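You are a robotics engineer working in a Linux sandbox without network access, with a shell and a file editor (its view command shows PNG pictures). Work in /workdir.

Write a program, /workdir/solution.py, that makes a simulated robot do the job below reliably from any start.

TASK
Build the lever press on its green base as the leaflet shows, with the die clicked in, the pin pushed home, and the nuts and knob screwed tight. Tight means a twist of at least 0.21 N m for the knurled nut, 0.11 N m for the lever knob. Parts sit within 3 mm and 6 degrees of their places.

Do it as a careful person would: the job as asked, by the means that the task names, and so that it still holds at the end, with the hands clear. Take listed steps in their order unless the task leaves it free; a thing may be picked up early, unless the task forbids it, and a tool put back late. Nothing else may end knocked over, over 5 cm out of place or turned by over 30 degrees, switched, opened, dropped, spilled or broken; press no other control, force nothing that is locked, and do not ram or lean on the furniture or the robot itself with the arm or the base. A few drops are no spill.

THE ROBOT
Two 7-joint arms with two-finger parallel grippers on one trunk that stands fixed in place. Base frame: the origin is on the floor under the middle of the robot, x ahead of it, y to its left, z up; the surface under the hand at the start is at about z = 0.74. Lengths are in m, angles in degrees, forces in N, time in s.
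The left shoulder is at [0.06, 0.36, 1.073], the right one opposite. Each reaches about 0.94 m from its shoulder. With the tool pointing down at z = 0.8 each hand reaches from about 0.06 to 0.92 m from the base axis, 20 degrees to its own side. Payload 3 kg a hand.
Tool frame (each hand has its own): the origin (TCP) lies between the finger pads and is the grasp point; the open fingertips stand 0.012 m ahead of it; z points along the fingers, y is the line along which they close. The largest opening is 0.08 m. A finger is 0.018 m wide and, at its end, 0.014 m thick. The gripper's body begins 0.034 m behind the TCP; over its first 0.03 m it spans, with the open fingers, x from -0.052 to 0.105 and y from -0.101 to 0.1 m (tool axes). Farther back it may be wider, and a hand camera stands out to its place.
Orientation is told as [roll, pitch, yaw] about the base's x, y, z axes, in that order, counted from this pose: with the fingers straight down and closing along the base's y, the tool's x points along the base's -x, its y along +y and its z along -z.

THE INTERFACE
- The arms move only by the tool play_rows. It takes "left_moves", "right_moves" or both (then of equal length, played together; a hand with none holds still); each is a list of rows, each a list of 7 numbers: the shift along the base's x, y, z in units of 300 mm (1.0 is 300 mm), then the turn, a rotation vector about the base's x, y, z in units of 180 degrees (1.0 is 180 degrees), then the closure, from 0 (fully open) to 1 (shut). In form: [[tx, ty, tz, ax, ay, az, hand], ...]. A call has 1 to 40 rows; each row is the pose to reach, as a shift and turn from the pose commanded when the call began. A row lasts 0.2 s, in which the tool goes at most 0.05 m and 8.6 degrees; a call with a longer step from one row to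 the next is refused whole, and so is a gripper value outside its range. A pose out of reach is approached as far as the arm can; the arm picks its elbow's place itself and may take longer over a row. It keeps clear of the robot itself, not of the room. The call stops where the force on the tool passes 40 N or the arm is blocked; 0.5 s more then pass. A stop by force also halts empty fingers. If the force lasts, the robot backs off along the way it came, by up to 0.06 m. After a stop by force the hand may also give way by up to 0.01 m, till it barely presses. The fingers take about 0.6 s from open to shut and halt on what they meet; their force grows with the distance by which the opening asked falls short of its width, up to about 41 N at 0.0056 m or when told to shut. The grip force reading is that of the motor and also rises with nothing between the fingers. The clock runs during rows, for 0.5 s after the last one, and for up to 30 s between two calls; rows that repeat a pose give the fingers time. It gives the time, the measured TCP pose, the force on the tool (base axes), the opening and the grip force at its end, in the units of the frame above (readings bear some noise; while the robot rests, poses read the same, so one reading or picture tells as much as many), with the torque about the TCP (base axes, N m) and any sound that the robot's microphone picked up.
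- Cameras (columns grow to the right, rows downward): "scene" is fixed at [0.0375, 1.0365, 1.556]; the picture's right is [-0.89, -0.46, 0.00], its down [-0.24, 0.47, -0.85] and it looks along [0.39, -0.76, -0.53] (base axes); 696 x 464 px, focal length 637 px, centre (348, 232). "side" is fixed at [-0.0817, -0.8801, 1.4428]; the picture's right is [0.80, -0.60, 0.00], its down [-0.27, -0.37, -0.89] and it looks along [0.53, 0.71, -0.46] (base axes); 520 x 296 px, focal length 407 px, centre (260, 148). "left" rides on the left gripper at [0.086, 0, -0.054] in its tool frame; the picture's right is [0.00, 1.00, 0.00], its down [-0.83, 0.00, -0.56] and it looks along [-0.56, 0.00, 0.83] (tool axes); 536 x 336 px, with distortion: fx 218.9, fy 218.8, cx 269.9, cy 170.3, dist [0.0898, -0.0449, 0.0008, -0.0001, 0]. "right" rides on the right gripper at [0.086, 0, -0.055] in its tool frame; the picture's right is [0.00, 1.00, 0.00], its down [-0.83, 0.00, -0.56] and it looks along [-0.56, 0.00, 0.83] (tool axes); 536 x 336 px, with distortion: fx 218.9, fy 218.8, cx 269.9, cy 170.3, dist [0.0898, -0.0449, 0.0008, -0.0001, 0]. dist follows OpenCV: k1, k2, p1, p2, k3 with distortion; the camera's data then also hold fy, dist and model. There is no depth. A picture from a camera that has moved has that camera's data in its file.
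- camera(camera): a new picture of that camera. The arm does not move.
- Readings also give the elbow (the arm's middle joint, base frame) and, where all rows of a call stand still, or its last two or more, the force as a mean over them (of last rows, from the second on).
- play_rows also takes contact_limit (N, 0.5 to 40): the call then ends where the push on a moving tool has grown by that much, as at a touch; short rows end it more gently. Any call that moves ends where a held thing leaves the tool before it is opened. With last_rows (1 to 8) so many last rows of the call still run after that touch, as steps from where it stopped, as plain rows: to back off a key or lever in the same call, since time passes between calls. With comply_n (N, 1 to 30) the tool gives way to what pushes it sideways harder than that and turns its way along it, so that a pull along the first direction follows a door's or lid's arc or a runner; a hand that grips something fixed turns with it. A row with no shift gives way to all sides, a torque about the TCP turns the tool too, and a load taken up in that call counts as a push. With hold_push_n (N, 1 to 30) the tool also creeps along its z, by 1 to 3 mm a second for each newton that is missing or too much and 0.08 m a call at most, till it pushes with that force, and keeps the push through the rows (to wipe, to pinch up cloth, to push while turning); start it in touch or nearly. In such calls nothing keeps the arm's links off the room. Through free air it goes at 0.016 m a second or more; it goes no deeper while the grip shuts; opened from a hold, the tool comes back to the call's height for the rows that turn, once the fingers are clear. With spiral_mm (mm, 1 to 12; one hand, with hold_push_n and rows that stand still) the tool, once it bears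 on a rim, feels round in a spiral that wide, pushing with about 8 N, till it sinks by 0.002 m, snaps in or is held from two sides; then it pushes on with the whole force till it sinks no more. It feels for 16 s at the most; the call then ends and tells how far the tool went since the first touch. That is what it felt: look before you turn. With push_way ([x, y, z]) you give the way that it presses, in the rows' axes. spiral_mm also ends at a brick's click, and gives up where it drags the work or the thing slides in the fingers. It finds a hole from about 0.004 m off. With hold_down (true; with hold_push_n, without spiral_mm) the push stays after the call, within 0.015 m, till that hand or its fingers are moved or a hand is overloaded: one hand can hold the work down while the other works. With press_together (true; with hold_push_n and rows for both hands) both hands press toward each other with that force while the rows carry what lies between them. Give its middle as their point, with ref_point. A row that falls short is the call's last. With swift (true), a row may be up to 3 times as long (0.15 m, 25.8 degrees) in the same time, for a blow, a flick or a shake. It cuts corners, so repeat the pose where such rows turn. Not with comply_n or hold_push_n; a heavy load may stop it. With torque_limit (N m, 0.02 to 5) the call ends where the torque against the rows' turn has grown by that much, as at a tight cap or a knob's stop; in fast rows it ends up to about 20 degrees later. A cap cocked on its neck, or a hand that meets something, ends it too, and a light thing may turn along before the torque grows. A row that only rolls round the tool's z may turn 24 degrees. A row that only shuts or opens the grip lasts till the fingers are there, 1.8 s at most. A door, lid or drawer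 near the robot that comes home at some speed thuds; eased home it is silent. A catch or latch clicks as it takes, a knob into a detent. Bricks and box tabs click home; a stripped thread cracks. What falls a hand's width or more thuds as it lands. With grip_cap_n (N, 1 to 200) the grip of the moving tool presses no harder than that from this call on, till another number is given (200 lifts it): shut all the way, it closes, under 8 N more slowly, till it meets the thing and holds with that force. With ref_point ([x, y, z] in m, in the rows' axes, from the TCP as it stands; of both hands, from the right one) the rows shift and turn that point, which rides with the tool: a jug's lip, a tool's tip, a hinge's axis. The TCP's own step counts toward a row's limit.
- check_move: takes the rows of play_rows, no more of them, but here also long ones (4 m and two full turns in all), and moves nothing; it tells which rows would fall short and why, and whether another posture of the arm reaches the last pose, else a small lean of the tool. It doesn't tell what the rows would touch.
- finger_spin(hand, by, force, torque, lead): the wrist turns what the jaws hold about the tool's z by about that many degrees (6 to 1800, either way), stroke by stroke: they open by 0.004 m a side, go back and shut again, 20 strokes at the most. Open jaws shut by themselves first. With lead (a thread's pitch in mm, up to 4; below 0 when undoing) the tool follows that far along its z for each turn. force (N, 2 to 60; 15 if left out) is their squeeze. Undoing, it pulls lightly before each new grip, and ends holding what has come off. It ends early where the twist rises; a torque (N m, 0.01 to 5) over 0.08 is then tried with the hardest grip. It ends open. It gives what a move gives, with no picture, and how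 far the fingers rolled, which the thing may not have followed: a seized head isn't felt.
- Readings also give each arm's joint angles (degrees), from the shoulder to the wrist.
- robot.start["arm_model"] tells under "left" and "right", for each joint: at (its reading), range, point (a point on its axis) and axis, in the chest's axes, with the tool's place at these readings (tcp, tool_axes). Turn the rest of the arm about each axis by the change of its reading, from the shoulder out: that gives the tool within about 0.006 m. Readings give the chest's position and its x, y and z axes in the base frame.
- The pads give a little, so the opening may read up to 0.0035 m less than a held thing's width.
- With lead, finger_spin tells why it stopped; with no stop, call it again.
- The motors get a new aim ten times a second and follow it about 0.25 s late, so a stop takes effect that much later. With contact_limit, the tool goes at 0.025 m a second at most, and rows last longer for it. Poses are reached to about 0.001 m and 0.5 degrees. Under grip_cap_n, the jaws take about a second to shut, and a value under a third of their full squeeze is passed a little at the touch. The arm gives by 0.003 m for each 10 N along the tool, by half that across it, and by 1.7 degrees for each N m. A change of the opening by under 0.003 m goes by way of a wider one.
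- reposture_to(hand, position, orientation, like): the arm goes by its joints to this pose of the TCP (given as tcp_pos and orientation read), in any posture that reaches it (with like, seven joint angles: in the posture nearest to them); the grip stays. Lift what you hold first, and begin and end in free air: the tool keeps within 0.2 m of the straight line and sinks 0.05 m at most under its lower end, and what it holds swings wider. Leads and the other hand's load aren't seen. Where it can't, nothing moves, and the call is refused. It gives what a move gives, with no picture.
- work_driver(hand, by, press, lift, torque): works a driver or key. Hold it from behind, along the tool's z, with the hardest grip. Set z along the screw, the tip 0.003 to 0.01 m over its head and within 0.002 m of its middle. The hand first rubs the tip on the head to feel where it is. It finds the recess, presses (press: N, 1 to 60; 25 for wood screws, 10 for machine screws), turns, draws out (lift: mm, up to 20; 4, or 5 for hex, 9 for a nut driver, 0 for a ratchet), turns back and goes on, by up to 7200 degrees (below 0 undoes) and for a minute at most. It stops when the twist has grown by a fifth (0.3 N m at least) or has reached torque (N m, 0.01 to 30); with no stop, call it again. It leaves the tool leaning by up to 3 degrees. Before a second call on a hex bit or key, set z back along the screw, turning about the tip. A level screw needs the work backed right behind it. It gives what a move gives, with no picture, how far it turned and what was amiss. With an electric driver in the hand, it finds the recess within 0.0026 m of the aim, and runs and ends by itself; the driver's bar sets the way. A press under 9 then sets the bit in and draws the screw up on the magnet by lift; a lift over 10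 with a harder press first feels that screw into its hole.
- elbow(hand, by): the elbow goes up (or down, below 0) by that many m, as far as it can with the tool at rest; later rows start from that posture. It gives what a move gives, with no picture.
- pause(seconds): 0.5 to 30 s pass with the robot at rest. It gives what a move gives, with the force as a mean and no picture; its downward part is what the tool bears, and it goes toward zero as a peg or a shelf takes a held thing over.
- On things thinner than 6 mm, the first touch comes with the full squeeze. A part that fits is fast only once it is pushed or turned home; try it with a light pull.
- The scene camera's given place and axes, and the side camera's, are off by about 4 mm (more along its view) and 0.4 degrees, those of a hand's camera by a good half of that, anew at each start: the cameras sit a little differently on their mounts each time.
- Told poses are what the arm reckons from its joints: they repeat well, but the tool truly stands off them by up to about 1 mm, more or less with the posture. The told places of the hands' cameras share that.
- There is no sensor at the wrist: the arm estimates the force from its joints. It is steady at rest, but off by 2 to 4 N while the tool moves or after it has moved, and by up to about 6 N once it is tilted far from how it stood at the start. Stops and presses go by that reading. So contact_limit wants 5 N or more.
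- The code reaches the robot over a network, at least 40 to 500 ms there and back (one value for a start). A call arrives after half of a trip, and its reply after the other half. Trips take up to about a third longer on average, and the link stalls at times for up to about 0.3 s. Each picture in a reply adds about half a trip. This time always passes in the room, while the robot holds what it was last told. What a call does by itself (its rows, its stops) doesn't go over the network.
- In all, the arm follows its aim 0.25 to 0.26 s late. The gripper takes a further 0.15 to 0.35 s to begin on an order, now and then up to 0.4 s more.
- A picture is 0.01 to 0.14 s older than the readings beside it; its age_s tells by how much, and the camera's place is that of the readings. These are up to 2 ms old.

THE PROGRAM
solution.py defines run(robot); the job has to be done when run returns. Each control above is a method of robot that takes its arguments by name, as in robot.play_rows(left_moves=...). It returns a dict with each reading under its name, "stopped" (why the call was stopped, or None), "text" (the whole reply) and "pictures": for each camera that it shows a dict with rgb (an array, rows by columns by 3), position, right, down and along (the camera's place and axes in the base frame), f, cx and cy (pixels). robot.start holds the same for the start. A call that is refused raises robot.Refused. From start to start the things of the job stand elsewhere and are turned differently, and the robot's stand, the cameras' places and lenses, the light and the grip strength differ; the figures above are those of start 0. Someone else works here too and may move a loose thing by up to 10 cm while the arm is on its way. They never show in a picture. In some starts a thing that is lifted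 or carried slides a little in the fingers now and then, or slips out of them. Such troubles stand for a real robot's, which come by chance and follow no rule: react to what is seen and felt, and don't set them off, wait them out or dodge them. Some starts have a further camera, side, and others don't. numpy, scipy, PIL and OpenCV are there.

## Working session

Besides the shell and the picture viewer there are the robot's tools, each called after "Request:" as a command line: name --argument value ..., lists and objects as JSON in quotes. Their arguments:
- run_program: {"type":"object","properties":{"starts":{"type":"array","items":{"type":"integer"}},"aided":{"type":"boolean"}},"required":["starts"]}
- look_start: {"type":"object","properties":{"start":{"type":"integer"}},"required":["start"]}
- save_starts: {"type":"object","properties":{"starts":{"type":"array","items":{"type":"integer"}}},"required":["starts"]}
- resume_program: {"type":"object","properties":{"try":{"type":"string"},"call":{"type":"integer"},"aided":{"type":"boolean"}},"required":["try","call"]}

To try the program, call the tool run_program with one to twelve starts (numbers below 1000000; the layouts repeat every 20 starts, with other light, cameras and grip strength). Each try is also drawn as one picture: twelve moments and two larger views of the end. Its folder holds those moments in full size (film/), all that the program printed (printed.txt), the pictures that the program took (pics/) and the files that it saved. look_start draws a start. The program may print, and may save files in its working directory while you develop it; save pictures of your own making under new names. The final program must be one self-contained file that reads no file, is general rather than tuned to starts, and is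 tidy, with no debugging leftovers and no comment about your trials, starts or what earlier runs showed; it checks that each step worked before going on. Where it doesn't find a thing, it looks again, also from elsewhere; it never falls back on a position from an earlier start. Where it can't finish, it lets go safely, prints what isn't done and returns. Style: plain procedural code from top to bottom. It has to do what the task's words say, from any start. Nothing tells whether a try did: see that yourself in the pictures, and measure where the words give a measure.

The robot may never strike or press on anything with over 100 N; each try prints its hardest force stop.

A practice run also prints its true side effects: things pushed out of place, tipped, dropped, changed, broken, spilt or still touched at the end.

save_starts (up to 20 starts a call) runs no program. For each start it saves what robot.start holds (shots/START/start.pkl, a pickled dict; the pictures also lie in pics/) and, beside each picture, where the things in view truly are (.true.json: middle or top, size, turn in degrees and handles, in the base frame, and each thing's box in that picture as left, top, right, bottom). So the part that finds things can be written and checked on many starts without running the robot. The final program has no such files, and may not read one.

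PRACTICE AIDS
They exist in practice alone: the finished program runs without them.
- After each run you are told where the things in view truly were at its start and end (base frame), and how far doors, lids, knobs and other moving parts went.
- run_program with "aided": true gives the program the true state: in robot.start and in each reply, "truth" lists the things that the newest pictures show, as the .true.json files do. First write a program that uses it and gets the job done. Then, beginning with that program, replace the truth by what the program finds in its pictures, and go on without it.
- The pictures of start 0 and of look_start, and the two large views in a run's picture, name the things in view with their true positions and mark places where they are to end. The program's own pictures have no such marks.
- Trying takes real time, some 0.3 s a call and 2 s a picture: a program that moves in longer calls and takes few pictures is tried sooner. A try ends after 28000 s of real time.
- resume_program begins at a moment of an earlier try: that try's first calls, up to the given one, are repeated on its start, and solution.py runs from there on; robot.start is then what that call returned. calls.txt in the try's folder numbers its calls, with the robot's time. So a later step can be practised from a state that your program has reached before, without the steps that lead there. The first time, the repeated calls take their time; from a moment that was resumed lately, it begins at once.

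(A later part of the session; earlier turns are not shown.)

```bash
cd /workdir && cat src/a_head.py src/b_kit.py
```

```text
"""Builds the lever press. Lengths are in mm and angles in degrees; a pose is a 4 x 4 matrix."""
import collections
import contextlib
import itertools

import cv2
import numpy as np
from scipy.optimize import least_squares
from scipy.spatial import ConvexHull, KDTree
from scipy.spatial.transform import Rotation

HANDS = ("left", "right")
SIDE = {"left": 1, "right": -1}
OTHER = {"left": "right", "right": "left"}
UP = np.array([0.0, 0.0, 1.0])


# ---------------------------------------------------------------- poses

def frame(x=0.0, y=0.0, z=0.0, yaw=0.0, pitch=0.0, roll=0.0):
    pose = np.eye(4)
    pose[:3, :3] = Rotation.from_euler("xyz", [roll, pitch, yaw], degrees=True).as_matrix()
    pose[:3, 3] = x, y, z
    return pose


FINGERS_DOWN = frame(pitch=180)
inv = np.linalg.inv


def tool_at(point, yaw=0.0, pitch=0.0, roll=0.0):
    return frame(*point, yaw, pitch, roll) @ FINGERS_DOWN


def apply(pose, points):
    return np.asarray(points, float) @ pose[:3, :3].T + pose[:3, 3]


def shifted(pose, by):
    pose = pose.copy()
    pose[:3, 3] += by
    return pose


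def twisted(pose, twist, pivot=None):
    """The pose after a turn (twist[3:]) about the pivot and a shift (twist[:3])."""
    pivot = pose[:3, 3] if pivot is None else pivot
    step = np.eye(4)
    step[:3, :3] = Rotation.from_rotvec(twist[3:], degrees=True).as_matrix()
    step[:3, 3] = pivot - step[:3, :3] @ pivot + twist[:3]
    return step @ pose


def twist_between(start, goal):
    turn = Rotation.from_matrix(goal[:3, :3] @ start[:3, :3].T).as_rotvec(degrees=True)
    return np.r_[goal[:3, 3] - start[:3, 3], turn]


def size(vector):
    return float(np.linalg.norm(vector))


def yaw_of(pose):
    return float(np.degrees(np.arctan2(-pose[0, 1], pose[1, 1])))


def tilt_of(pose):
    return float(np.degrees(np.arccos(np.clip(pose[2, 2], -1, 1))))


def lean_of(tool_pose):
    return 180 - tilt_of(tool_pose)


def spun(pose, angle, pivot=None):
    return twisted(pose, np.array([0, 0, 0, 0, 0, angle]), pivot)


def wrapped(angle):
    return (angle + 180) % 360 - 180


def rise(value, low, high):
    """0 at low, 1 at high."""
    return np.clip((value - low) / (high - low), 0, 1)


def first(items):
    return items[0]


# ---------------------------------------------------------------- shapes
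# A shape is a list of convex solids and of marks on their faces. Each carries short pieces of its
# edges as rows: middle (3), extent (3), the normals of the faces on both sides (3 + 3), sharpness.

def edge_pieces(a, b, normal_a, normal_b, sharp):
    count = max(1, round(size(b - a) / 2.0))
    return [np.r_[a + (b - a) * (k + 0.5) / count, (b - a) / count, normal_a, normal_b, sharp]
            for k in range(count)]


def solid(corners, colour=None, crease=0.5):
    corners = np.asarray(corners, float)
    hull = ConvexHull(corners)
    normals = hull.equations[:, :3]
    pieces = []
    for face, neighbours in enumerate(hull.neighbors):
        for k, other in enumerate(neighbours):
            bend = normals[face] @ normals[other]
            if other > face and bend < 0.99999:
                a, b = corners[np.delete(hull.simplices[face], k)]
                pieces += edge_pieces(a, b, normals[face], normals[other], crease * (bend < 0.8))
    return {"edges": np.array(pieces), "planes": np.unique(hull.equations.round(6), axis=0),
            "corners": corners[hull.vertices], "colour": colour}


def box(xs, ys, zs, colour=None, crease=0.5):
    return solid(list(itertools.product(xs, ys, zs)), colour, crease)


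def circle(radius, z, x=0.0, y=0.0, sides=36):
    angles = np.arange(sides) * 2 * np.pi / sides
    return np.c_[x + radius * np.cos(angles), y + radius * np.sin(angles), np.full(sides, z)]


def turned(profile, colour=None, x=0.0, y=0.0, crease=0.5):
    return solid(np.vstack([circle(radius, z, x, y) for radius, z in profile]), colour, crease)


def mark(outline, normal=UP, weight=1.0):
    outline = np.asarray(outline, float)
    pieces = []
    for a, b in zip(outline, np.roll(outline, -1, axis=0)):
        pieces += edge_pieces(a, b, normal, normal, weight)
    return {"edges": np.array(pieces)}


def corners_of(shape):
    return np.vstack([piece["corners"] for piece in shape if "corners" in piece])


def middle_of(shape, pose):
    corners = corners_of(shape)
    return apply(pose, (corners.min(0) + corners.max(0)) / 2)


def points_of(shape, pose, spacing=3):
    points = apply(pose, np.vstack([piece["edges"][:, :3] for piece in shape if "corners" in piece]))
    return points[np.unique((points / spacing).round(), axis=0, return_index=True)[1]]


# ---------------------------------------------------------------- the hand and the kit

NOMINAL_MOUNT = frame(86, 0, -55, pitch=-34.23) @ frame(yaw=90)
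FINGER = [box((-8.8, 8.8), (0, 15.3), (-6, 9.3)),
          solid([(x, y, z) for x in (-9.5, 9.5) for y, z in ((9.5, -6), (16.5, -6), (19, -23), (27, -23))]),
          box((-10.5, 10.5), (12, 27), (-45, -23))]
FINGER_LINES = [((8.8, 9.65, -5), (8.8, 9.65, 8.3)), ((8.8, 2, 9.4), (8.8, 9, 9.4)),
                ((-7, 8.3, -6), (7, 8.3, -6)), ((8.8, 14.65, -5), (8.8, 14.65, 7.5))]


def ring(outer, inner, foot, top, colour):
    profile = [(outer - 0.4, foot), (outer, foot + 0.4), (outer, top - 0.4), (outer - 0.4, top)]
    return [turned(profile, colour, crease=0), mark(circle(outer - 0.2, top), weight=0.3),
            mark(circle(inner, top)), mark(circle(inner, foot), -UP)]


def cross_hole(x, y, z, radius):
    return mark(circle(radius, y, x, z, 18)[:, [0, 2, 1]], [0, np.sign(y), 0])


POSTS = (48.0, -48.0)
PLATE = [box((-47.85, 47.85), (-79.8, 79.8), (0.8, 14), "green", 0),
         mark([(-42.6, -35.2, 14.7), (-29.3, -35.2, 14.7), (-29.3, 35.2, 14.7), (-42.6, 35.2, 14.7)], weight=2),
         mark(circle(12.6, 14), weight=0.3)]
PLATE += [mark(circle(4.3, 15.4, x, y, 14), weight=0.5) for x in (38, -38) for y in (70, -70)]
LABEL = [box((-42.6, -29.3), (-35.2, 35.2), (14, 14.7))]
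PILLARS = [turned(profile, y=y, crease=0) for y in POSTS
           for profile in ([(6, 14), (6, 82), (5, 83)], [(4, 83), (4, 106.5), (2.8, 108)])]
SHAPES = {
    "base": PLATE + PILLARS,
    "die": ring(12, 9.05, 0.3, 20, "steel")[:3],
    "seat": ring(12.7, 7, -0.5, 8, "brass"),
    "spring": [turned([(9, 1.5), (9, 32.6)], "steel", crease=1), mark(circle(7.2, 32.6))],
    "buffer": ring(11, 6.55, 1.2, 12, "black"),
    "washer": ring(10.85, 4.6, -0.3, 5, "steel"),
    "nut": [turned([(13.45, 5), (13.45, 16)], "brass"), turned([(8, 0), (8, 5)]),
            mark(circle(4.9, 16)), mark(circle(4.9, 0), -UP)],
    "punch": [turned([(7, 24), (7, 66.4)], "steel", crease=0), turned([(7, 66.4), (5.55, 68)], "steel", crease=1),
              turned([(4, 0), (5, 1), (5, 24)], "steel")],
    "knob": [turned([(11.5, 8), (14.5, 14), (15, 22), (14.2, 28), (8.7, 34.5), (3, 36)], "red", crease=0),
             turned([(8.3, 0), (8.3, 8)], crease=0)],
    "bar": [box((-16, 16), (-66, 66), (0.6, 14), "blue"), mark(circle(5.45, 14))]
    + [mark(circle(6.6, 14, y=y)) for y in POSTS],
    "bridge": [box((-15.9, 15.9), (-66, 66), (0.5, 14), "green", 0.3), box((15, 23), (-14, 14), (0.5, 14), crease=0),
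               box((22.1, 45.9), (-13.9, 13.9), (0.5, 31.6), crease=0), mark(circle(7.5, 14))]
    + [mark(circle(4.5, 14, y=y), weight=2) for y in POSTS]
    + [solid([(x, side * y, z) for x, y, z in itertools.product((22.1, 45.9), (6.5, 13.9), (30, 46.5))]
             + [(x, side * y, 49.5) for x in (24, 45) for y in (8.5, 13.9)], crease=0) for side in (1, -1)]
    + [cross_hole(34, y, 38.6, 3.6) for y in (13.9, -13.9)],
    "lever": [box((-81.1, 58), (-6.1, 6.1), (0.5, 14), "steel"), box((26.3, 32.4), (-9.9, 9.9), (0.5, 14), crease=0),
              box((57.8, 80.9), (-13.9, 13.9), (0.5, 20), "steel"), turned([(2.9, 14), (2.9, 19), (2.1, 20)], x=-72)]
    + [cross_hole(45, y, 7, 3.6) for y in (6.1, -6.1)],
    "pin": [solid(np.vstack([circle(8, y, 0, 7, 6)[:, [0, 2, 1]] for y in (-9.8, 9.8)]), "brass"),
            solid(np.vstack([circle(r, y, 0, 7, 24)[:, [0, 2, 1]] for r, y in ((2.3, 9.8), (2.3, 39), (1.6, 42.4))]),
                  "steel", 0)],
}
# Upright, the punch has its tip out of sight and its shaft mirrors the wood.
UPRIGHT_PUNCH = [dict(SHAPES["punch"][0], colour=None), SHAPES["punch"][1]]
STANDS = {"washer": [turned([(20, -18), (20, -11)]), turned([(6, -11), (6, 7)])],
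          "punch": [turned([(27, -6), (27, 22)])]}
ROUND = ("die", "seat", "spring", "buffer", "washer", "nut", "punch", "knob")
REVERSIBLE = ("seat", "spring", "buffer", "washer", "bar")
# How high over the bench the parts on stands are.
ON_STAND = {"washer": 18.0, "punch": 6.0}
# How a part can lie: pitch, roll and its rank, which is the number of new grips it takes to stand it up.
RESTS = dict.fromkeys(ROUND, [(0, 0, 0), (90, 0, 1)]) | {
    "die": [(0, 0, 0), (90, 0, 1), (180, 0, 2)],
    "nut": [(0, 0, 0), (90, 0, 1), (180, 0, 2)],
    "bar": [(0, 0, 0), (0, 90, 1), (90, 0, 2)],
    "bridge": [(0, 0, 0), (-90, 0, 1), (-138.3, 0, 1), (90, 0, 1), (60, 90, 2), (60, -90, 2)],
    "lever": [(0, 0, 0), (90, 0, 1), (-3.2, 90, 2), (-3.2, -90, 2), (0, 180, 2)],
    "pin": [(0, 0, 0), (0, 90, 1)],
}
# Where the tool holds a part, and the width between the pads. The first grip is the one for fitting it.
GRIPS = {kind: [(tool_at((0, 0, height)), width)] for kind, height, width in (
    ("die", 21, 24), ("seat", 13, 25.4), ("spring", 26, 18), ("buffer", 13.5, 22), ("washer", 7, 21.7),
    ("nut", 17, 27.4), ("punch", 54, 14), ("knob", 23, 30))} | {
    "bar": [(tool_at((0, y, 15), 90), 32) for y in (0, 22, -22)] + [(tool_at((0, 22, 7), roll=90), 14)],
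    "bridge": [(tool_at((34, 0, 40)), 28), (tool_at((0, 27, 19), 90), 32), (tool_at((0, -27, 19), 90), 32),
               (tool_at((-3, 0, 7), roll=90), 14)],
    "lever": [(tool_at((x, 0, 13.5)), 12) for x in (12, -10, 45)] + [(tool_at((-10, 0, 7), roll=90), 14)],
    "pin": [(tool_at((0, -2, 13), 90), 16)],
}
# The leaflet's steps: the part, its place on the base, how far short of that it enters and is let go,
# and the thing that guides it.
Step = collections.namedtuple("Step", "kind place entry release guide", defaults=["base"])
STEPS = ([Step("die", frame(0, 0, 8), 6, 0)]
         + [Step("seat", frame(0, y, 14), 94, 52) for y in POSTS]
         + [Step("spring", frame(0, y, 22), 86, 31) for y in POSTS]
         + [Step("bar", frame(0, 0, 56), 52, 2)]
         + [Step("buffer", frame(0, y, 70), 38, 1.5) for y in POSTS]
         + [Step("punch", frame(0, 0, 46), 24, 1, "bar"), Step("bridge", frame(0, 0, 83), 31, 0.5)]
         + [Step("washer", frame(0, y, 97), 11, 7) for y in POSTS]
         + [Step("nut", frame(0, y, 102), 7, 7) for y in POSTS]
         + [Step("lever", frame(-11, 0, 114.3), 18.7, 0.7, "bridge"),
            Step("pin", frame(34, -24, 121.3, pitch=12) @ frame(z=-7), 33, 0, "bridge"),
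            Step("knob", frame(-83, 0, 127), 7, 6, "bridge")])
FASTENED = ("die", "nut", "pin", "knob")
# The pitch of a thread, and the twist to which it is tightened (N m) where the grip is strong enough.
THREADS = {"nut": (1.25, 0.36), "knob": (1.0, 0.3)}
```

```bash
cd /workdir && cat src/g_plan.py
```

```text
# ---------------------------------------------------------------- choosing hands, grips and ways

# The grips to choose from, the plainest first: pitches about the closing line, rolls across it, extra opening.
STRAIGHT = [0], [0], [13]
GRIP_CHOICES = [STRAIGHT, (range(-180, 180, 6), [0], [13]), (range(-180, 180, 6), [0, 6, -6], [13, 5])]


def missing(kind):
    return sum(step.kind == kind for step in STEPS) - sum(thing["kind"] == kind for thing in state["things"])


def loose(kind):
    return [thing for thing in state["things"] if thing["kind"] == kind and not thing["fitted"]]


def scenery(but=None):
    """The shapes and poses of all known things."""
    return [(SHAPES[thing["kind"]], thing["pose"]) for thing in state["things"] if thing is not but] + state["stands"]


def neighbours(pose, but=None):
    return [(shape, place) for shape, place in scenery(but) if size((place - pose)[:2, 3]) < 190]


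def on_stand(kind, pose):
    return kind in ON_STAND and tilt_of(pose) < 5 and abs(pose[2, 3] - state["bench"] - ON_STAND[kind]) < 2


def obstacles(but=None):
    points = [points_of(*item) for item in scenery(but)]
    points.append(apply(state["base"], list(itertools.product(range(-45, 46, 6), range(-78, 79, 6), [14]))))
    if state["leaflet"] is not None:
        sheet = list(itertools.product([-3], range(-220, 221, 8), range(0, 310, 6)))
        points.append(apply(state["leaflet"] @ frame(pitch=28), sheet))
    return np.vstack(points)


def gaps(pose, width, points):
    """The room round each part of the hand, on its way in along its own axis."""
    near = points[np.abs(points[:, :2] - apply(pose, (0, 0, -80))[:2]).max(1) < 190]
    x, y, z = ((near - pose[:3, 3]) @ pose[:3, :3]).T
    y = np.abs(y)
    boxes = [(low, high, -half, half, end) for low, high, half, end in HAND_BOXES]
    boxes += [(-10, 10, width / 2, width / 2 + thick, end) for thick, end in ((15, FINGERTIP), (21, -7), (28, -15))]
    room = [np.maximum.reduce([x0 - x, x - x1, y0 - y, y - y1, z - end]) for x0, x1, y0, y1, end in boxes]
    room.append(np.linalg.norm(near - lowest_wrist(pose), axis=1) - WRIST_RADIUS)
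    return np.min(room, axis=1, initial=99)


def awkwardness(hand, pose, width, points):
    length, turn, lean = stretch(hand, pose), abs(wrist_turn(hand, pose)), lean_of(pose)
    if length > 704 or turn > 158:
        return np.inf
    room = gaps(pose, width, points)
    if room.min() < -0.5:
        return np.inf
    behind = apply(inv(state["base"]) @ pose, HAND_POINTS)[:, 0].max()
    return ((turn / 110) ** 2 + (yaw_of(pose) / 150) ** 2 + 2 * rise(length, 660, 704) + 4 * rise(length, 260, 160)
            + (3 * rise(room, 16, 0) ** 2 + 4 * rise(room, 3, 0)).sum() + 4 * rise(behind, 210, 280)
            + min(lean, 18) / 8 + lean / 30 + 6 * rise(wrist_bend(hand, pose), 12, -12))


def likenesses(kind, pose):
    """The poses in which the part looks the same."""
    if stands_round(kind, pose):
        return [pose @ frame(yaw=yaw) for yaw in range(2, 360, 6)]
    poses = [pose, pose @ frame(yaw=180)] if kind == "bar" else [pose]
    if kind in REVERSIBLE and tilt_of(pose) > 45:
        poses += [like @ frame(z=2 * middle_of(SHAPES[kind], np.eye(4))[2], pitch=180) for like in poses]
    return poses


def rank_of(kind, pose):
    return min((rank for pitch, roll, rank in RESTS[kind] for like in likenesses(kind, pose)[:4]
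                if like[2, :3] @ frame(pitch=pitch, roll=roll)[2, :3] > 0.99), default=3)


def from_above(pose):
    """Whether the tool leans little enough for the forearm to stay well over the bench."""
    return lean_of(pose) < (69 if pose[2, 3] > state["bench"] + 85 else 51)


def grips_of(kind, pose, choices, count=1):
    """The grips that come from above and keep the hand clear of the part itself."""
    own, grips, likes = points_of(SHAPES[kind], np.eye(4)), [], likenesses(kind, pose)[:4]
    flips = [0] if stands_round(kind, pose) else [0, 180]
    for (k, (plain, width)), flip, pitch, roll, extra in itertools.product(enumerate(GRIPS[kind][:count]), flips, *choices):
        square = plain @ frame(yaw=flip, pitch=pitch)
        if any(from_above(like @ square) for like in likes) and gaps(square, width + 5, own).min() > 1:
            grips.append({"square": square, "pose": square @ frame(roll=roll), "width": width, "open": width + extra,
                          "cost": 2 * bool(k) + 4 * bool(roll) + (13 - extra) / 2})
    return grips


def fall_from(pose, grip):
    """How far over this pose the part has to be let go, for the hand to stay clear of the bench."""
    put = pose @ grip["square"]
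    return above(put, state["bench"], grip["width"] + 6)[2, 3] - put[2, 3]


def rocking_into(kind, target, grip):
    """The pose nearest the bench in which the part can be let go so that it settles as in the target."""
    corners, axis = corners_of(SHAPES[kind]), (target @ grip["square"])[:3, 1]
    outer = apply(target, corners) - middle_of(SHAPES[kind], target)
    feet = outer[outer[:, 2] < outer[:, 2].min() + 0.6] @ np.cross(axis, UP)
    safe = 0.55 * np.degrees(np.arctan2(max(0, min(feet.max(), -feet.min())), -outer[:, 2].min()))
    poses = [twisted(target, np.r_[0, 0, 0, axis * lean]) for lean in (0, 12, -12, 18, -18) if abs(lean) <= safe]
    poses = [shifted(pose, UP * (apply(target, corners)[:, 2].min() - apply(pose, corners)[:, 2].min())) for pose in poses]
    return min(poses, key=lambda pose: round(fall_from(pose, grip) / 3))


def shunning(pose):
    return sum(6 * rise(size(twist_between(pose, tried)), 30, 10) for tried in state["shunned"])


def transfers(thing, targets, grips, points):
    """The ways to bring a part to one of the targets, the easiest first.
    A target is a pose and the cost of what is left to do from there, which is 0 on the press."""
    kind, ways = thing["kind"], []
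    foot = apply(thing["pose"], corners_of(SHAPES[kind]))[:, 2].min()
    floor = foot if foot > state["bench"] + 4 and not on_stand(kind, thing["pose"]) else state["bench"]
    for hand, grip in itertools.product(HANDS, grips):
        picks, puts = [], []
        upward = [(target, cost) for target, cost in targets if from_above(target @ grip["square"])]
        for like in likenesses(kind, thing["pose"]) if upward else []:
            pick = above(like @ grip["pose"], floor, grip["open"])
            if hand_points(pick, 0)[0][:, 2].min() < max(floor + 6, (like @ grip["pose"])[2, 3] - 8):
                picks.append((awkwardness(hand, pick, grip["open"], points) + shunning(pick) + grip["cost"], like, pick))
        picks.sort(key=first)
        if not picks or picks[0][0] >= min((item["cost"] + 5 for item in ways), default=np.inf):
            continue
        for target, cost in upward:
            if cost and fall_from(target, grip) > 3:
                target = rocking_into(kind, target, grip)
            if (fall := fall_from(target, grip)) < (40 if cost else 1):
                put = shifted(target @ grip["square"], UP * fall)
                puts.append((awkwardness(hand, put, grip["width"] + 6, points) + shunning(put) + fall / 5 + cost, target, put))
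        for (pick_cost, like, pick), (put_cost, target, put) in itertools.product(picks[:19:6], sorted(puts, key=first)[:5:4]):
            ways.append({"cost": pick_cost + put_cost, "thing": thing, "hand": hand, "grip": grip, "like": like,
                         "floor": floor, "pick": pick, "target": target, "put": put})
    return sorted((item for item in ways if item["cost"] < np.inf), key=lambda item: item["cost"])


def backed_off(pose, distance):
    return pose @ frame(z=-distance)


def first_in_reach(ways, limit):
    """Takes the ways that cost less than the limit off the list, till one is within the arm's reach."""
    ways.sort(key=lambda item: item["cost"])
    for _ in range(25):
        if not ways or ways[0]["cost"] > limit:
            break
        item = ways.pop(0)
        hand, pick, put = item["hand"], item["pick"], item["put"]
        make_ready(hand)
        if reachable(hand, backed_off(pick, 100), pick, shifted(pick, UP * 60), shifted(put, UP * 60), put, raised(put)):
            return item
    return None


def inset(places):
    """How far the places are inside the part of the bench that the kit covered at the start."""
    sides = ConvexHull(state["worktop"]).equations
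    return -(places @ sides[:, :2].T + sides[:, 2]).max(1)


def bench_poses(kind, rest, points, near, count):
    """Poses on free places of the bench for a part that lies as in `rest`, the nearest first."""
    tree, body = KDTree(points[:, :2]), points_of(SHAPES[kind], rest)
    radius = np.linalg.norm(body[:, :2], axis=1).max()
    low, high = state["worktop"].min(0), state["worktop"].max(0)
    grid = np.array(list(itertools.product(*(np.arange(a, b, 12.0) for a, b in zip(low, high)))))
    room = np.where(inset(grid) > max(radius / 2, 25), tree.query(grid)[0] - radius, -99)
    cost = np.linalg.norm(grid - near[:2], axis=1) + 250 * rise(room, 45, 10) + 1e6 * (room < -radius / 2)
    poses = []
    for _ in range(count):
        if cost.min() < 1e6:
            spot = grid[cost.argmin()]
            cost[np.linalg.norm(grid - spot, axis=1) < 50] = 1e6
            poses += [frame(*spot, state["bench"], yaw) for yaw in range(0, 1 if stands_round(kind, rest) else 360, 30)]
    return [pose @ rest for pose in poses if tree.query(apply(pose, body)[:, :2])[0].min() > 12]


def low_way(load, start, goal):
    """Stations up to over the goal that keep the held part low and over bare bench, and never sink."""
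    hand, points = load["hand"], obstacles(load["thing"])
    origin = state["base"][:2, 3] - 1000

    def cells(places):
        return tuple(np.clip((places[:, :2] - origin) / 4, 0, 499).astype(int).T)

    floor = state["bench"] + 50 * any(missing(kind) for kind in GRIPS)
    relief = np.full((500, 500), floor, np.float32)
    np.maximum.at(relief, cells(points), points[:, 2])
    relief = cv2.dilate(relief, cv2.getStructuringElement(cv2.MORPH_ELLIPSE, (9, 9)))
    part = points_of(SHAPES[load["thing"]["kind"]], load["held"], 6)
    arcs = []
    for bulge in shift_grid(200, 40):
        count = int((size((goal - start)[:2, 3]) + 2 * size(bulge)) / 24) + 1
        poses = [start] + way(hand, [start, goal], 1000, least=count)
        poses = [shifted(pose, bulge * np.sin(np.pi * k / (len(poses) - 1))) for k, pose in enumerate(poses)]
        heights, cost = [start[2, 3]], 50 * (inset(np.array(poses)[:, :2, 3]) < 5).sum()
        for pose in poses[1:]:
            held = apply(pose, part)
            body = np.vstack([held, *hand_points(pose, load["grip"]["width"])])
            lift = max((relief[cells(body)] + 12 - body[:, 2]).max(), heights[-1] - pose[2, 3])
            pose = shifted(pose, UP * lift)
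            heights.append(pose[2, 3])
            cost += (1 + (held[:, 2].min() + lift - floor) / 20 + 5 * (relief[cells(held)].max() > floor + 1)
                     + 30 * (stretch(hand, pose) > 698) + 10 * rise(stretch(hand, pose), 330, 200)
                     + 10 * rise(wrist_bend(hand, pose), 12, -5))
        heights[-1] = max(heights[-1], goal[2, 3])
        arcs.append((cost, poses, heights))
    _, poses, heights = min(arcs, key=first)
    stations = []
    for k, level in enumerate(heights[1:]):
        ends = [shifted(pose, UP * (level - pose[2, 3])) for pose in poses[k:k + 2]]
        stations += ends[1:] if stations and level - stations[-1][2, 3] < 4 else ends
    return stations
```

```bash
cd /workdir && cat src/f_robot.py src/i_handle.py
```

```text
# ---------------------------------------------------------------- the robot

SHOULDER = {"left": np.array([60.0, 360.0, 1073.0]), "right": np.array([60.0, -360.0, 1073.0])}
# The hand above its fingers, as boxes in the tool frame: x from, x to, half width, lower end.
HAND_BOXES = [(-21, 21, 102, -34), (-26, 26, 103, -50), (-32, 32, 104, -76), (66, 106, 16, -35),
              (20, 70, 9, -55), (-53, -20, 16, -45), (-50, 50, 50, -100)]
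HAND_POINTS = np.array([(x, y, end) for low, high, half, end in HAND_BOXES for x in np.linspace(low, high, 3)
                        for y in np.linspace(-half, half, half // 12 + 2)])
WRIST_RADIUS = 65.0
FINGERTIP = 12.3
WIDE = 80.0
ROW_UNITS = np.repeat([300.0, 180.0], 3)
state = {}


class Mishap(Exception):
    """Something did not go as it should."""


def call(control, **arguments):
    try:
        reply = getattr(state["robot"], control)(**arguments)
    except state["robot"].Refused as refusal:
        raise Mishap(f"the robot refused: {refusal}") from None
    state["readings"].update(reply)
    state["heard"] += " ".join(line for line in reply["text"].splitlines() if "heard" in line)
    return reply


def tool(hand):
    roll, pitch, yaw = state["readings"][hand + "_orientation"]
    return tool_at(np.array(state["readings"][hand + "_tcp_pos"]) * 1000, yaw, pitch, roll)


def opening(hand):
    return state["readings"][hand + "_grip_width"] * 1000


def wrist_turn(hand, pose):
    """How far the last joint stands from the middle of its range at this pose."""
    x, y, _ = pose[:3, 3] - SHOULDER[hand]
    return wrapped(yaw_of(pose) - np.degrees(np.arctan2(y, x)) + 45 * SIDE[hand])


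def stretch(hand, pose):
    """The distance from the shoulder to the wrist at this pose."""
    shoulder = (SHOULDER[hand] - pose[:3, 3]) @ pose[:3, :3]
    return float(np.hypot(size(shoulder[:2]) - 88, shoulder[2] + 207))


def wrist_bend(hand, pose):
    """By how much the hand points further down than the forearm. Near 0 the wrist is apt to flip over."""
    wrist, length = apply(pose, (0, 0, -207)) - SHOULDER[hand], stretch(hand, pose)
    forearm = np.arctan2(wrist[2], size(wrist[:2]) - 88) - np.arccos(min((length + 47520 / length) / 786, 1))
    return np.degrees(forearm - np.arctan2(pose[:2, 2] @ wrist[:2] / size(wrist[:2]), -pose[2, 2])) + 78


def lowest_wrist(pose):
    """Where the wrist is at this pose if it hangs as low as it can."""
    return apply(pose, np.r_[-88 * pose[2, :2] / max(size(pose[2, :2]), 0.1), -207])


def hand_points(pose, width):
    tips = list(itertools.product((-9, 9), (-width / 2 - 14, width / 2 + 14), [FINGERTIP]))
    return apply(pose, tips), np.vstack([apply(pose, HAND_POINTS), lowest_wrist(pose) - UP * WRIST_RADIUS])


def above(pose, floor, width=WIDE):
    """The pose, raised as far as the hand needs to stay over the floor."""
    tips, body = hand_points(pose, width)
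    return shifted(pose, UP * max(0.0, floor + 1.2 - tips[:, 2].min(), floor + 5 - body[:, 2].min()))


def raised(pose):
    return above(pose, state["bench"] + 192)


def way(hand, stations, step=45.0, turn=8.0, least=1):
    """Poses on straight lines through the stations, with the wrist turning inside its range."""
    poses = []
    for start, goal in zip(stations, stations[1:]):
        heading = [yaw_of(pose) - wrist_turn(hand, pose) for pose in (start, goal)]
        spin = wrapped(heading[1] - heading[0]) + wrist_turn(hand, goal) - wrist_turn(hand, start)
        rest = twist_between(start, spun(goal, -spin))
        count = max(least, int(max(size(rest[:3]) / step, (abs(spin) + size(rest[3:])) / turn)) + 1)
        poses += [spun(twisted(start, rest * k / count), spin * k / count) for k in range(1, count + 1)]
    return poses


def rows_of(hand, poses):
    closure = float(np.clip(1 - state["jaws"][hand] / WIDE, 0, 1))
    return [[*map(float, twist_between(state["aim"][hand], pose) / ROW_UNITS), closure] for pose in poses]


def play(hand, poses, **options):
    reply = call("play_rows", **{hand + "_moves": rows_of(hand, poses)}, **options)
    gave_way = reply["stopped"] or "hold_push_n" in options or "out of reach" in reply["text"]
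    state["aim"][hand] = tool(hand) if gave_way else poses[-1]
    if state["load"] and state["load"]["hand"] == hand and opening(hand) < state["load"]["grip"]["width"] - 6:
        raise Mishap(f"the {state['load']['thing']['kind']} slipped out of the fingers")
    return reply


def move(hand, *goals, step=45.0, **options):
    """Moves through the goals. Tells whether it was stopped on the way."""
    poses = way(hand, [state["aim"][hand], *goals], step)
    for k in range(0, len(poses), 20):
        if play(hand, poses[k:k + 20] + poses[-1:] * (k + 20 >= len(poses)), **options)["stopped"]:
            return True
    return False


def move_freely(hand, *goals, **options):
    """A move through free air, after which the readings tell what pose is commanded."""
    for _ in range(3):
        if move(hand, *goals, **options):
            raise Mishap(f"the {hand} hand was stopped")
        miss = twist_between(goals[-1], tool(hand))
        if size(miss[:3]) < 1.5 and size(miss[3:]) < 0.8:
            state["aim"][hand] = twisted(goals[-1], 0.35 * miss)
            return
        state["aim"][hand], goals, options = tool(hand), goals[-1:], {"contact_limit": 12}
        if size(miss) > 20:
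            break
    raise Mishap(f"the {hand} hand fell short of its goal")


def park(hand):
    """Takes the hand aside, and gives an arm that has wound itself up its plain posture again."""
    rest = tool_at((520, 560 * SIDE[hand], state["bench"] + 330), -20 * SIDE[hand])
    for height in (192, 330):
        if size(twist_between(rest, tool(hand))) > 10:
            with contextlib.suppress(Mishap):
                move(hand, above(state["aim"][hand], state["bench"] + height), rest)
            state["aim"][hand] = tool(hand)
    if wound_up(hand) and tool(hand)[2, 3] > state["bench"] + 220:
        with contextlib.suppress(Mishap):
            call("reposture_to", hand=hand, position=list(rest[:3, 3] / 1000), orientation=[0, 0, yaw_of(rest)],
                 like=[-23, -5, 0, 128, 0, 57, -43])
        state["aim"][hand] = tool(hand)
    if size(twist_between(rest, tool(hand))[:3]) > 80:
        raise Mishap(f"the {hand} hand cannot get out of the way")


def wound_up(hand):
    return np.abs(state["readings"][hand + "_joint angles"][2:5:2]).max() > 60


def make_ready(hand):
    park(OTHER[hand])
    if wound_up(hand):
        park(hand)


def travel(hand, goal):
    park(OTHER[hand])
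    move_freely(hand, raised(state["aim"][hand]), raised(goal), goal)


def reachable(hand, *stations):
    poses = way(hand, [state["aim"][hand], raised(state["aim"][hand]), raised(stations[0]), *stations], 1000, 60)
    try:
        return "short" not in state["robot"].check_move(**{hand + "_moves": rows_of(hand, poses)})["text"]
    except state["robot"].Refused:
        return False


def jaws(hand, width):
    state["jaws"][hand] = width
    play(hand, [state["aim"][hand]] * 2)


def look(hand):
    picture = call("camera", camera=hand)["pictures"][hand]
    return make_view(picture, tool(hand)[:3, 3], opening(hand), state["mount"][hand])


# ---------------------------------------------------------------- taking and carrying

def look_closely(views, thing, reach):
    """Corrects a loose part's pose from close views; a part that the newest does not show is forgotten."""
    kind, pose = thing["kind"], thing["pose"]
    shape, others = visible_shape(kind, pose), neighbours(pose, thing)
    turns = [0] if stands_round(kind, pose) else [-reach / 2, 0, reach / 2]
    pose = search(views, shape, [spun(pose, turn) for turn in turns], shift_grid(reach, 0.5), others)[0]
    pose = refine(views, shape, pose, freedom(2, 2, 0.3, yaw=len(turns) - 1), others)[0]
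    if search(views[-1:], shape, [pose], others=others)[1] < 0.28:
        forget(thing)
        raise Mishap(f"the {kind} is not where it was seen")
    thing["pose"] = pose


def traced(view, kind, held):
    """The edges that the view shows on the held part, as a shape in the tool frame."""
    slopes = cv2.GaussianBlur(view["slopes"], (0, 0), 1.0)
    cover = cover_of(view, SHAPES[kind], view["tool"] @ held, 2)
    rows, columns = np.nonzero(np.linalg.norm(slopes, axis=2) * view["mask"] * cover > 0.45)
    angles = np.arctan2(*slopes[rows, columns].T[::-1]) / 2
    pixels, normals = np.c_[columns, rows], np.c_[np.cos(angles), np.sin(angles)]
    offsets, weights = edge_offsets(view, pixels, normals, 1.5)
    pixels = pixels + normals * offsets[:, None]
    known = outline(dict(view, mask=np.ones_like(view["mask"])), SHAPES[kind], view["tool"] @ held)[0]
    points = known[KDTree(project(view, known)).query(pixels)[1]]
    scale = apply(inv(view["pose"]), points)[:, 2:] / view["focal"]
    for _ in range(3):
        points = points + ((pixels - project(view, points)) * scale) @ view["pose"][:3, :2].T
    axes = view["tool"][:3, :3]
    along, sight = (normals[:, ::-1] * [1, -1] * scale) @ view["pose"][:3, :2].T, view["pose"][:3, 3] - points
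    edges = np.c_[apply(inv(view["tool"]), points), along @ axes, sight @ axes, sight @ axes, weights]
    return [{"edges": edges[np.abs(offsets) < 0.5]}]


def shut_on(hand, kind, width):
    jaws(hand, 0)
    if not -4 < opening(hand) - width < 2:
        raise Mishap(f"the grip on the {kind} has the wrong width")


def grasp(hand, thing, grip, floor):
    """Looks closely at the part, grips it and notes how it sits in the fingers."""
    kind, pick = thing["kind"], above(thing["pose"] @ grip["pose"], floor, grip["open"])
    top = max(-5.0, -apply(inv(pick) @ thing["pose"], corners_of(SHAPES[kind]))[:, 2].min())
    state["shunned"].append(pick)
    state["jaws"][hand] = grip["open"]
    travel(hand, backed_off(pick, top + 100))
    views = [look(hand)]
    look_closely(views, thing, 7)
    move_freely(hand, backed_off(above(thing["pose"] @ grip["pose"], floor, grip["open"]), top + 28), step=15)
    views.append(look(hand))
    look_closely(views, thing, 2)
    pick = above(thing["pose"] @ grip["pose"], floor, grip["open"])
    move(hand, pick, contact_limit=8)
    if size(twist_between(pick, tool(hand))[:3]) > 2.5:
        raise Mishap(f"the hand met something on its way to the {kind}")
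    shut_on(hand, kind, grip["width"])
    views.append(look(hand))
    pose = refine(views, visible_shape(kind, thing["pose"]), thing["pose"], freedom(1, 1, 0.4), reaches=(2, 1.5))[0]
    offset = twist_between(np.eye(4), inv(tool(hand)) @ pose @ grip["square"])
    held = frame(offset[0], 0, offset[2], pitch=offset[4]) @ inv(grip["square"])
    state["load"] = {"hand": hand, "thing": thing, "grip": grip, "held": held, "slid": np.zeros(6),
                     "edges": traced(views[-1], kind, held)}
    state["shunned"].pop()


def has_slid(view):
    """Compares the held part with how it sat before, and notes how it sits now."""
    load, pose = state["load"], view["tool"]
    edges, fits = load["edges"], []
    whole = dict(view, mask=np.ones_like(view["mask"]), slopes=view["slopes"] * view["mask"][..., None])
    sinking = np.vstack([freedom(z=1), freedom(y=0.5, yaw=1, axes=pose)])
    for doubt, pitches, shifts, twists in (
            (0, [0], shift_grid(20, 0.4, [UP]), sinking),
            (0.08, range(-36, 37, 3), shift_grid(12, 0.75, pose[:3, [0, 2]].T), freedom(1, 0.5, 1, 0, 2, 1, pose))):
        now = search([whole], edges, [pose @ frame(pitch=pitch) for pitch in pitches], shifts)[0]
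        now, score = search([whole], edges, [refine([view], edges, now, twists)[0]])
        slide = twist_between(np.eye(4), inv(pose) @ now)
        fits.append((score - doubt - size(slide) / 200, slide))
    slide = max(fits, key=first)[1]
    if size(slide[:3]) < 0.9 and abs(slide[4]) < 1.6:
        return False
    load["slid"] += slide
    load["held"] = frame(slide[0], 0, slide[2], pitch=slide[4]) @ load["held"]
    load["edges"] = traced(view, load["thing"]["kind"], load["held"])
    return True


def unload():
    """Notes that the part is no longer held, and that its pose is not known."""
    load, state["load"] = state["load"], None
    load["thing"]["pose"] = tool(load["hand"]) @ load["held"]
    forget(load["thing"])


def let_go():
    hand, width = state["load"]["hand"], state["load"]["grip"]["width"]
    unload()
    jaws(hand, width + 6)
    move_freely(hand, backed_off(state["aim"][hand], 45), step=15)


def lift():
    hand, kind = state["load"]["hand"], state["load"]["thing"]["kind"]
    if move(hand, shifted(state["aim"][hand], UP * (32 if kind == "punch" else 16)), contact_limit=15):
        let_go()
        raise Mishap(f"the {kind} is caught")
    has_slid(look(hand))


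def carry(goal):
    hand = state["load"]["hand"]
    move_freely(hand, *low_way(state["load"], state["aim"][hand], goal), step=28)
    if size(twist_between(goal, state["aim"][hand])) > 3:
        move_freely(hand, goal, contact_limit=15)


def holding_at(target):
    """The tool pose that brings the held part to the target, or as near as the hand can be there."""
    load = state["load"]
    width, points = load["grip"]["width"] + 6, obstacles(load["thing"])
    pose = above(target @ inv(load["held"]), state["bench"], width)
    if abs(load["slid"][4]) > 5 and awkwardness(load["hand"], pose, width, points) == np.inf:
        return above(target @ load["grip"]["pose"], state["bench"], width)
    return pose


def put_down(target):
    """Sets the held part down on the bench."""
    load = state["load"]
    hand, kind = load["hand"], load["thing"]["kind"]
    lift()
    carry(shifted(holding_at(target), UP * (14 + abs(load["slid"][4]))))
    has_slid(look(hand))
    move(hand, above(shifted(holding_at(target), -UP), state["bench"], load["grip"]["width"] + 6), step=1.2, contact_limit=6)
    miss = twist_between(target, tool(hand) @ load["held"])
    let_go()
    if size(miss[:3]) < 4 and size(miss[3:]) < 4 and rank_of(kind, target) == 0:
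        note(kind, target)


def recover():
    """After a mishap: puts back what is still held, and gets the hands clear."""
    load = state["load"]
    if load and opening(load["hand"]) < load["grip"]["width"] - 6:
        unload()
    elif load:
        try:
            put_down(load["thing"]["pose"])
        except Mishap:
            park(load["hand"])
            raise
    for hand in HANDS:
        if state["jaws"][hand] == 0:
            jaws(hand, opening(hand) + 7)
        if tool(hand)[2, 3] < state["bench"] + 190:
            move(hand, backed_off(state["aim"][hand], 40), contact_limit=20)
            move(hand, raised(state["aim"][hand]), step=20)
```

```bash
cd /workdir && cat src/j_fit.py
```

```text
# ---------------------------------------------------------------- fitting the parts

def inward(step):
    return state["base"][:3, 1] if step.kind == "pin" else -UP


def short_of_place(step, gap, like=None):
    """The pose of the part on its way in, that far short of its place, and else like the given one."""
    place = state["base"] @ step.place
    like = place if like is None else like
    return shifted(like, inward(step) * ((place - like)[:3, 3] @ inward(step) - gap))


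def press_parts(but=None):
    return [(SHAPES[thing["kind"]], thing["pose"]) for thing in state["things"] if thing["fitted"] and thing is not but]


def with_parts(points, steps):
    return np.vstack([points] + [points_of(SHAPES[step.kind], short_of_place(step, 0)) for step in steps])


def next_use(kind):
    """The steps before the next one for this kind of part, and the poses in which it may be let go then."""
    fitted = sum(thing["fitted"] for thing in state["things"] if thing["kind"] == kind)
    index = [step.kind for step in STEPS].index(kind) + fitted
    return STEPS[:index], [(like, 0.0) for like in likenesses(kind, short_of_place(STEPS[index], STEPS[index].release))]


def cost_onward(kind, pose, points):
    """What it costs to go on from a pose on the bench: to the press, or else to a better way to lie."""
    rank, targets = rank_of(kind, pose), next_use(kind)[1][::3 if kind in ROUND else 1]
    if rank and kind in THREADS:
        targets = []
    for (pitch, roll, lower), yaw in itertools.product(RESTS[kind], range(0, 360, 45)):
        if lower < rank and (kind, lower) != ("punch", 0):
            targets.append((frame(*pose[:2, 3], state["bench"], yaw) @ resting(kind, pitch, roll), 4 + 15 * lower))
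    grips = grips_of(kind, pose, GRIP_CHOICES[1], 4) if rank else grips_of(kind, pose, STRAIGHT)
    return min((item["cost"] for item in transfers({"kind": kind, "pose": pose}, targets, grips, points)), default=np.inf)


def stopovers(thing):
    """Poses on the bench from which the part is easier to fit, each with the cost of what is then left to do."""
    kind, stops = thing["kind"], []
    points, near = with_parts(obstacles(thing), next_use(kind)[0]), apply(state["base"], (-120, 0, 0))
    for pitch, roll, rank in RESTS[kind]:
        if rank <= rank_of(kind, thing["pose"]) and (kind, rank) != ("punch", 0):
            for pose in bench_poses(kind, resting(kind, pitch, roll), points, near, 4 if rank else 10):
                if (cost := cost_onward(kind, pose, points) + 2 + 3 * rank) < np.inf:
                    stops += [(like, cost) for like in likenesses(kind, pose)[::5 if stands_round(kind, pose) else 1]]
    return stops


def choose_transfer(things, to_press):
    """Which of these like parts to move and how: to the press if that is asked and can be done, else to a stopover."""
    kind, ways, stops = things[0]["kind"], [], {}
    for choices, final in itertools.product(GRIP_CHOICES, (True, False)):
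        if final and (not to_press or (kind in THREADS and choices is not STRAIGHT)):
            continue
        for k, thing in enumerate(things):
            if not final and k not in stops:
                stops[k] = stopovers(thing)
            targets, count = (next_use(kind)[1], 1) if final else (stops[k], 4)
            ways += [dict(item, final=final)
                     for item in transfers(thing, targets, grips_of(kind, thing["pose"], choices, count), obstacles(thing))]
        plan = first_in_reach(ways, 20 if kind == "pin" else 12)
        if plan:
            return plan
    return first_in_reach(ways, np.inf)


def effort(thing, points):
    """How hard it is to get at a loose part."""
    kind, least = thing["kind"], np.inf
    for choices, extra in zip(GRIP_CHOICES, (0, 5)):
        if least > extra:
            for hand, grip, like in itertools.product(HANDS, grips_of(kind, thing["pose"], choices, 4),
                                                      likenesses(kind, thing["pose"])):
                pick = above(like @ grip["pose"], state["bench"], grip["open"])
                least = min(least, awkwardness(hand, pick, grip["open"], points) + grip["cost"] + extra)
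    return least


def next_transfer(step):
    """The next part to move for this step: first those that would be hard to get at after it."""
    for thing in state["things"]:
        if not thing["fitted"] and thing["kind"] != step.kind:
            points = obstacles(thing)
            later = effort(thing, with_parts(points, [step]))
            if later > 7 and later > effort(thing, points) + 4 and (plan := choose_transfer([thing], False)):
                return plan
    plan = choose_transfer(loose(step.kind), True)
    if not plan:
        forget(loose(step.kind)[0])
        raise Mishap(f"no hand can get at the {step.kind}")
    return plan


def line_up(step, target):
    """Brings the held part before its opening. Gives the target as this hand's camera sees it."""
    load = state["load"]
    hand, outward = load["hand"], -inward(step) * (step.entry + 4 - step.release)
    guide = next(thing for thing in state["things"] if thing["kind"] == step.guide)
    lift()
    check_hold()
    carry(shifted(target @ inv(load["held"]), outward + UP * 8))
    view = look(hand)
    has_slid(view)
    check_hold()
    view["mask"] *= 1 - cover_of(view, SHAPES[step.kind], view["tool"] @ load["held"], 3)
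    seen, score = refine([view], SHAPES[step.guide], guide["pose"], freedom(1, 1, 0.3, yaw=0.2), press_parts(guide))
    corrected = seen @ inv(guide["pose"]) @ target
    if score > 0.35 and size(twist_between(target, corrected)) < 4:
        target = corrected
    move_freely(hand, shifted(target @ inv(load["held"]), outward), step=5)
    return target


def check_hold():
    kind, slid = state["load"]["thing"]["kind"], state["load"]["slid"]
    if max(abs(slid[4]) / 5, abs(slid[0]) / 3, abs(slid[2]) / 8) > (3 if kind == "punch" else 1):
        raise Mishap(f"the {kind} sits askew in the fingers")


def slide_in(step, target):
    """Moves the held part to the target, feeling round for the opening where it meets a rim."""
    load, direction = state["load"], inward(step)
    hand, slack = load["hand"], 4 if step.kind in FASTENED else 2.2
    start, across = state["aim"][hand], [axis for axis in state["base"][:3, :3].T if abs(axis @ direction) < 0.5]
    for aside in sorted(shift_grid(3, 1.5, across), key=size):
        goal = shifted(target, aside) @ inv(load["held"])
        if aside.any():
            back = shifted(state["aim"][hand], -direction * 3)
            move(hand, back, shifted(goal, direction * ((back - goal)[:3, 3] @ direction)), contact_limit=12)
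        for limit in (6, 8, 10):
            move(hand, goal, step=1.5, contact_limit=limit)
            if (goal - tool(hand))[:3, 3] @ direction < slack:
                return
        has_slid(look(hand))
    move(hand, start, contact_limit=20)
    raise Mishap(f"the {step.kind} did not go in")


def push_home(step):
    hand = state["load"]["hand"]
    for newtons in (12, 20, 28):
        play(hand, [state["aim"][hand]] * 8, hold_push_n=newtons, push_way=list(inward(step)))
        if step.kind == "pin" or "snap" in state["heard"] or "click" in state["heard"]:
            return
    raise Mishap("the die did not click in")


def turn_about(hand, axis, angle, sink=0.0, step=20.0, **options):
    """Turns the tool clockwise, as seen from above, about the upright axis through a point."""
    start = shifted(state["aim"][hand], -UP * sink)
    count = int(abs(angle) / step) + 1
    return play(hand, [spun(start, -angle * k / count, axis) for k in range(count + 1)], **options)


def start_thread(entry):
    """Sets the held part on its stud and turns it until it holds against a light pull."""
    load = state["load"]
    hand, kind = load["hand"], load["thing"]["kind"]
    for aside in ((0, 0), (0, 0), (1, 0), (-1, 0), (0, 1), (0, -1)):
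        start = shifted(entry, (*aside, 0))
        turn_about(hand, start[:3, 3], wrist_turn(hand, tool(hand)) - 100, step=8)
        start = spun(start, yaw_of(state["aim"][hand] @ load["held"]) - yaw_of(start))
        move_freely(hand, start @ inv(load["held"]))
        move(hand, shifted(start, -UP * 11) @ inv(load["held"]), step=0.7, contact_limit=5)
        turn_about(hand, start[:3, 3], 200, sink=0.8, step=8)
        if move(hand, shifted(state["aim"][hand], UP * (5 if kind == "nut" else 14)), step=0.7, contact_limit=7):
            return
    raise Mishap(f"the {kind} did not take to its thread")


def screw_tight(hand, kind, place):
    """Turns the part on its stud down stroke by stroke, until its twist stops three strokes running."""
    (grip, width), (pitch, twist) = GRIPS[kind][0], THREADS[kind]
    turned_by, stops = 200.0, 0
    for _ in range(26):
        jaws(hand, width + 5.5)
        height = grip[2, 3] + 1 + max(0.0, 5.5 - (turned_by + 100) / 360) * pitch
        level = tool_at(place[:3, 3] + UP * height, yaw_of(tool(hand)))
        move_freely(hand, level)
        if stops == 3:
            move_freely(hand, backed_off(level, 45), step=15)
            return
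        turn_about(hand, level[:3, 3], wrist_turn(hand, level) - 100)
        shut_on(hand, kind, width)
        if stops or turned_by > 2400:
            limit = min(twist, 0.0135 * max(state["readings"][hand + "_gripper_force"], 19))
            reply = turn_about(hand, level[:3, 3], 75, step=3, torque_limit=limit)
        else:
            reply = turn_about(hand, level[:3, 3], 200, torque_limit=twist)
        turned_by += 100 - wrist_turn(hand, tool(hand))
        stops = stops + 1 if "torque" in (reply["stopped"] or "") else 0
    raise Mishap(f"the {kind} did not get tight")


def drive_home(step, target):
    """Fits the held part, which is on its way in, and leaves it."""
    hand = state["load"]["hand"]
    if step.kind in THREADS:
        unload()
        screw_tight(hand, step.kind, shifted(target, -UP * step.release))
        return
    slide_in(step, target)
    if step.kind in FASTENED:
        push_home(step)
    let_go()


def seen_gap(step, hand):
    """How far short of its place the part is seen on the press, or None if it is not seen there."""
    kind, place = step.kind, short_of_place(step, 0)
    shape, others, views, score = SHAPES[kind], press_parts(), [], 0
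    leans = (0, 3, 6) if kind == "bridge" else (0,)
    twists = freedom(0.3, 0.3, 0.5) if kind in ROUND else freedom(0.5, 0.5, 0.5, pitch=max(leans) / 2, yaw=0.5)
    for yaw, pitch in ((0, -25), (-40 * SIDE[hand], -15), (35 * SIDE[hand], -10)):
        views += look_from(hand, [facing(middle_of(shape, place), 180, yaw, pitch + 25 * (kind == "pin"))])
        home = search(views, shape, [place @ frame(pitch=lean) for lean in leans], others=others)[0]
        home, home_score = refine(views, shape, home, twists, others)
        poses = [short_of_place(step, gap) for gap in np.arange(3.5, step.entry + 2)]
        pose, score = refine(views, shape, search(views, shape, poses, shift_grid(1, 1), others)[0], twists, others)
        if home_score > max(0.34, score - 0.1) and size(twist_between(place, home)[:3]) < 2.5:
            return 0.0
    return (place - pose)[:3, 3] @ inward(step) if score > 0.45 else None


def fit(step):
    """Does one step of the leaflet, trying again after mishaps. Gives the last mishap if it cannot."""
    kind, plan, fastened, trouble = step.kind, None, False, None
    state.update(heard="", shunned=[])
    for _ in range(18):
        try:
            if trouble:
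                recover()
            trouble = None
            gap = seen_gap(step, plan["hand"]) if plan and plan["final"] and missing(kind) else None
            if gap == 0 and (fastened or kind not in FASTENED):
                note(kind, short_of_place(step, 0), fitted=True)
                return None
            fastened = False
            if gap is None:
                plan = None
                for sought in {kind, *state["last seen"]}:
                    look_for(sought)
                if not loose(kind):
                    return f"the {kind} was not found"
                plan = next_transfer(step)
                plan["thing"]["pose"] = plan["like"]
                grasp(plan["hand"], plan["thing"], plan["grip"], plan["floor"])
                if not plan["final"]:
                    put_down(plan["target"])
                    state["shunned"].append(plan["pick"])
                    continue
                plan["target"] = line_up(step, plan["target"])
                if kind in THREADS:
                    start_thread(shifted(plan["target"], UP * (step.entry + 4 - step.release)))
            else:
                grip = dict(plan["grip"], pose=plan["grip"]["square"], open=plan["grip"]["width"] + 7)
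                grasp(plan["hand"], note(kind, short_of_place(step, gap, plan["target"])), grip, state["bench"])
            drive_home(step, plan["target"])
            fastened = True
        except Mishap as mishap:
            trouble = str(mishap)
            print("Trying again:", trouble)
    return trouble or f"the {kind} could not be fitted"


def run(robot):
    state.update({"robot": robot, "readings": dict(robot.start), "heard": "", "bench": 740.0, "load": None,
                  "last seen": {}, "jaws": dict.fromkeys(HANDS, WIDE), "mount": dict.fromkeys(HANDS, NOMINAL_MOUNT)})
    state["aim"] = {hand: tool(hand) for hand in HANDS}
    to_do = list(STEPS)
    for _ in range(3):
        try:
            get_to_know_bench()
            trouble = None
            break
        except Mishap as mishap:
            trouble = str(mishap)
    while to_do and not trouble:
        trouble = fit(to_do[0])
        if not trouble:
            to_do.pop(0)
    for _ in range(3 if trouble else 0):
        with contextlib.suppress(Mishap):
            recover()
    for hand in HANDS:
        with contextlib.suppress(Mishap):
            park(hand)
    if trouble:
        print(f"Stopped: {trouble}. Not fitted:", ", ".join(step.kind for step in to_do))
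    else:
        print("The press is built.")
```

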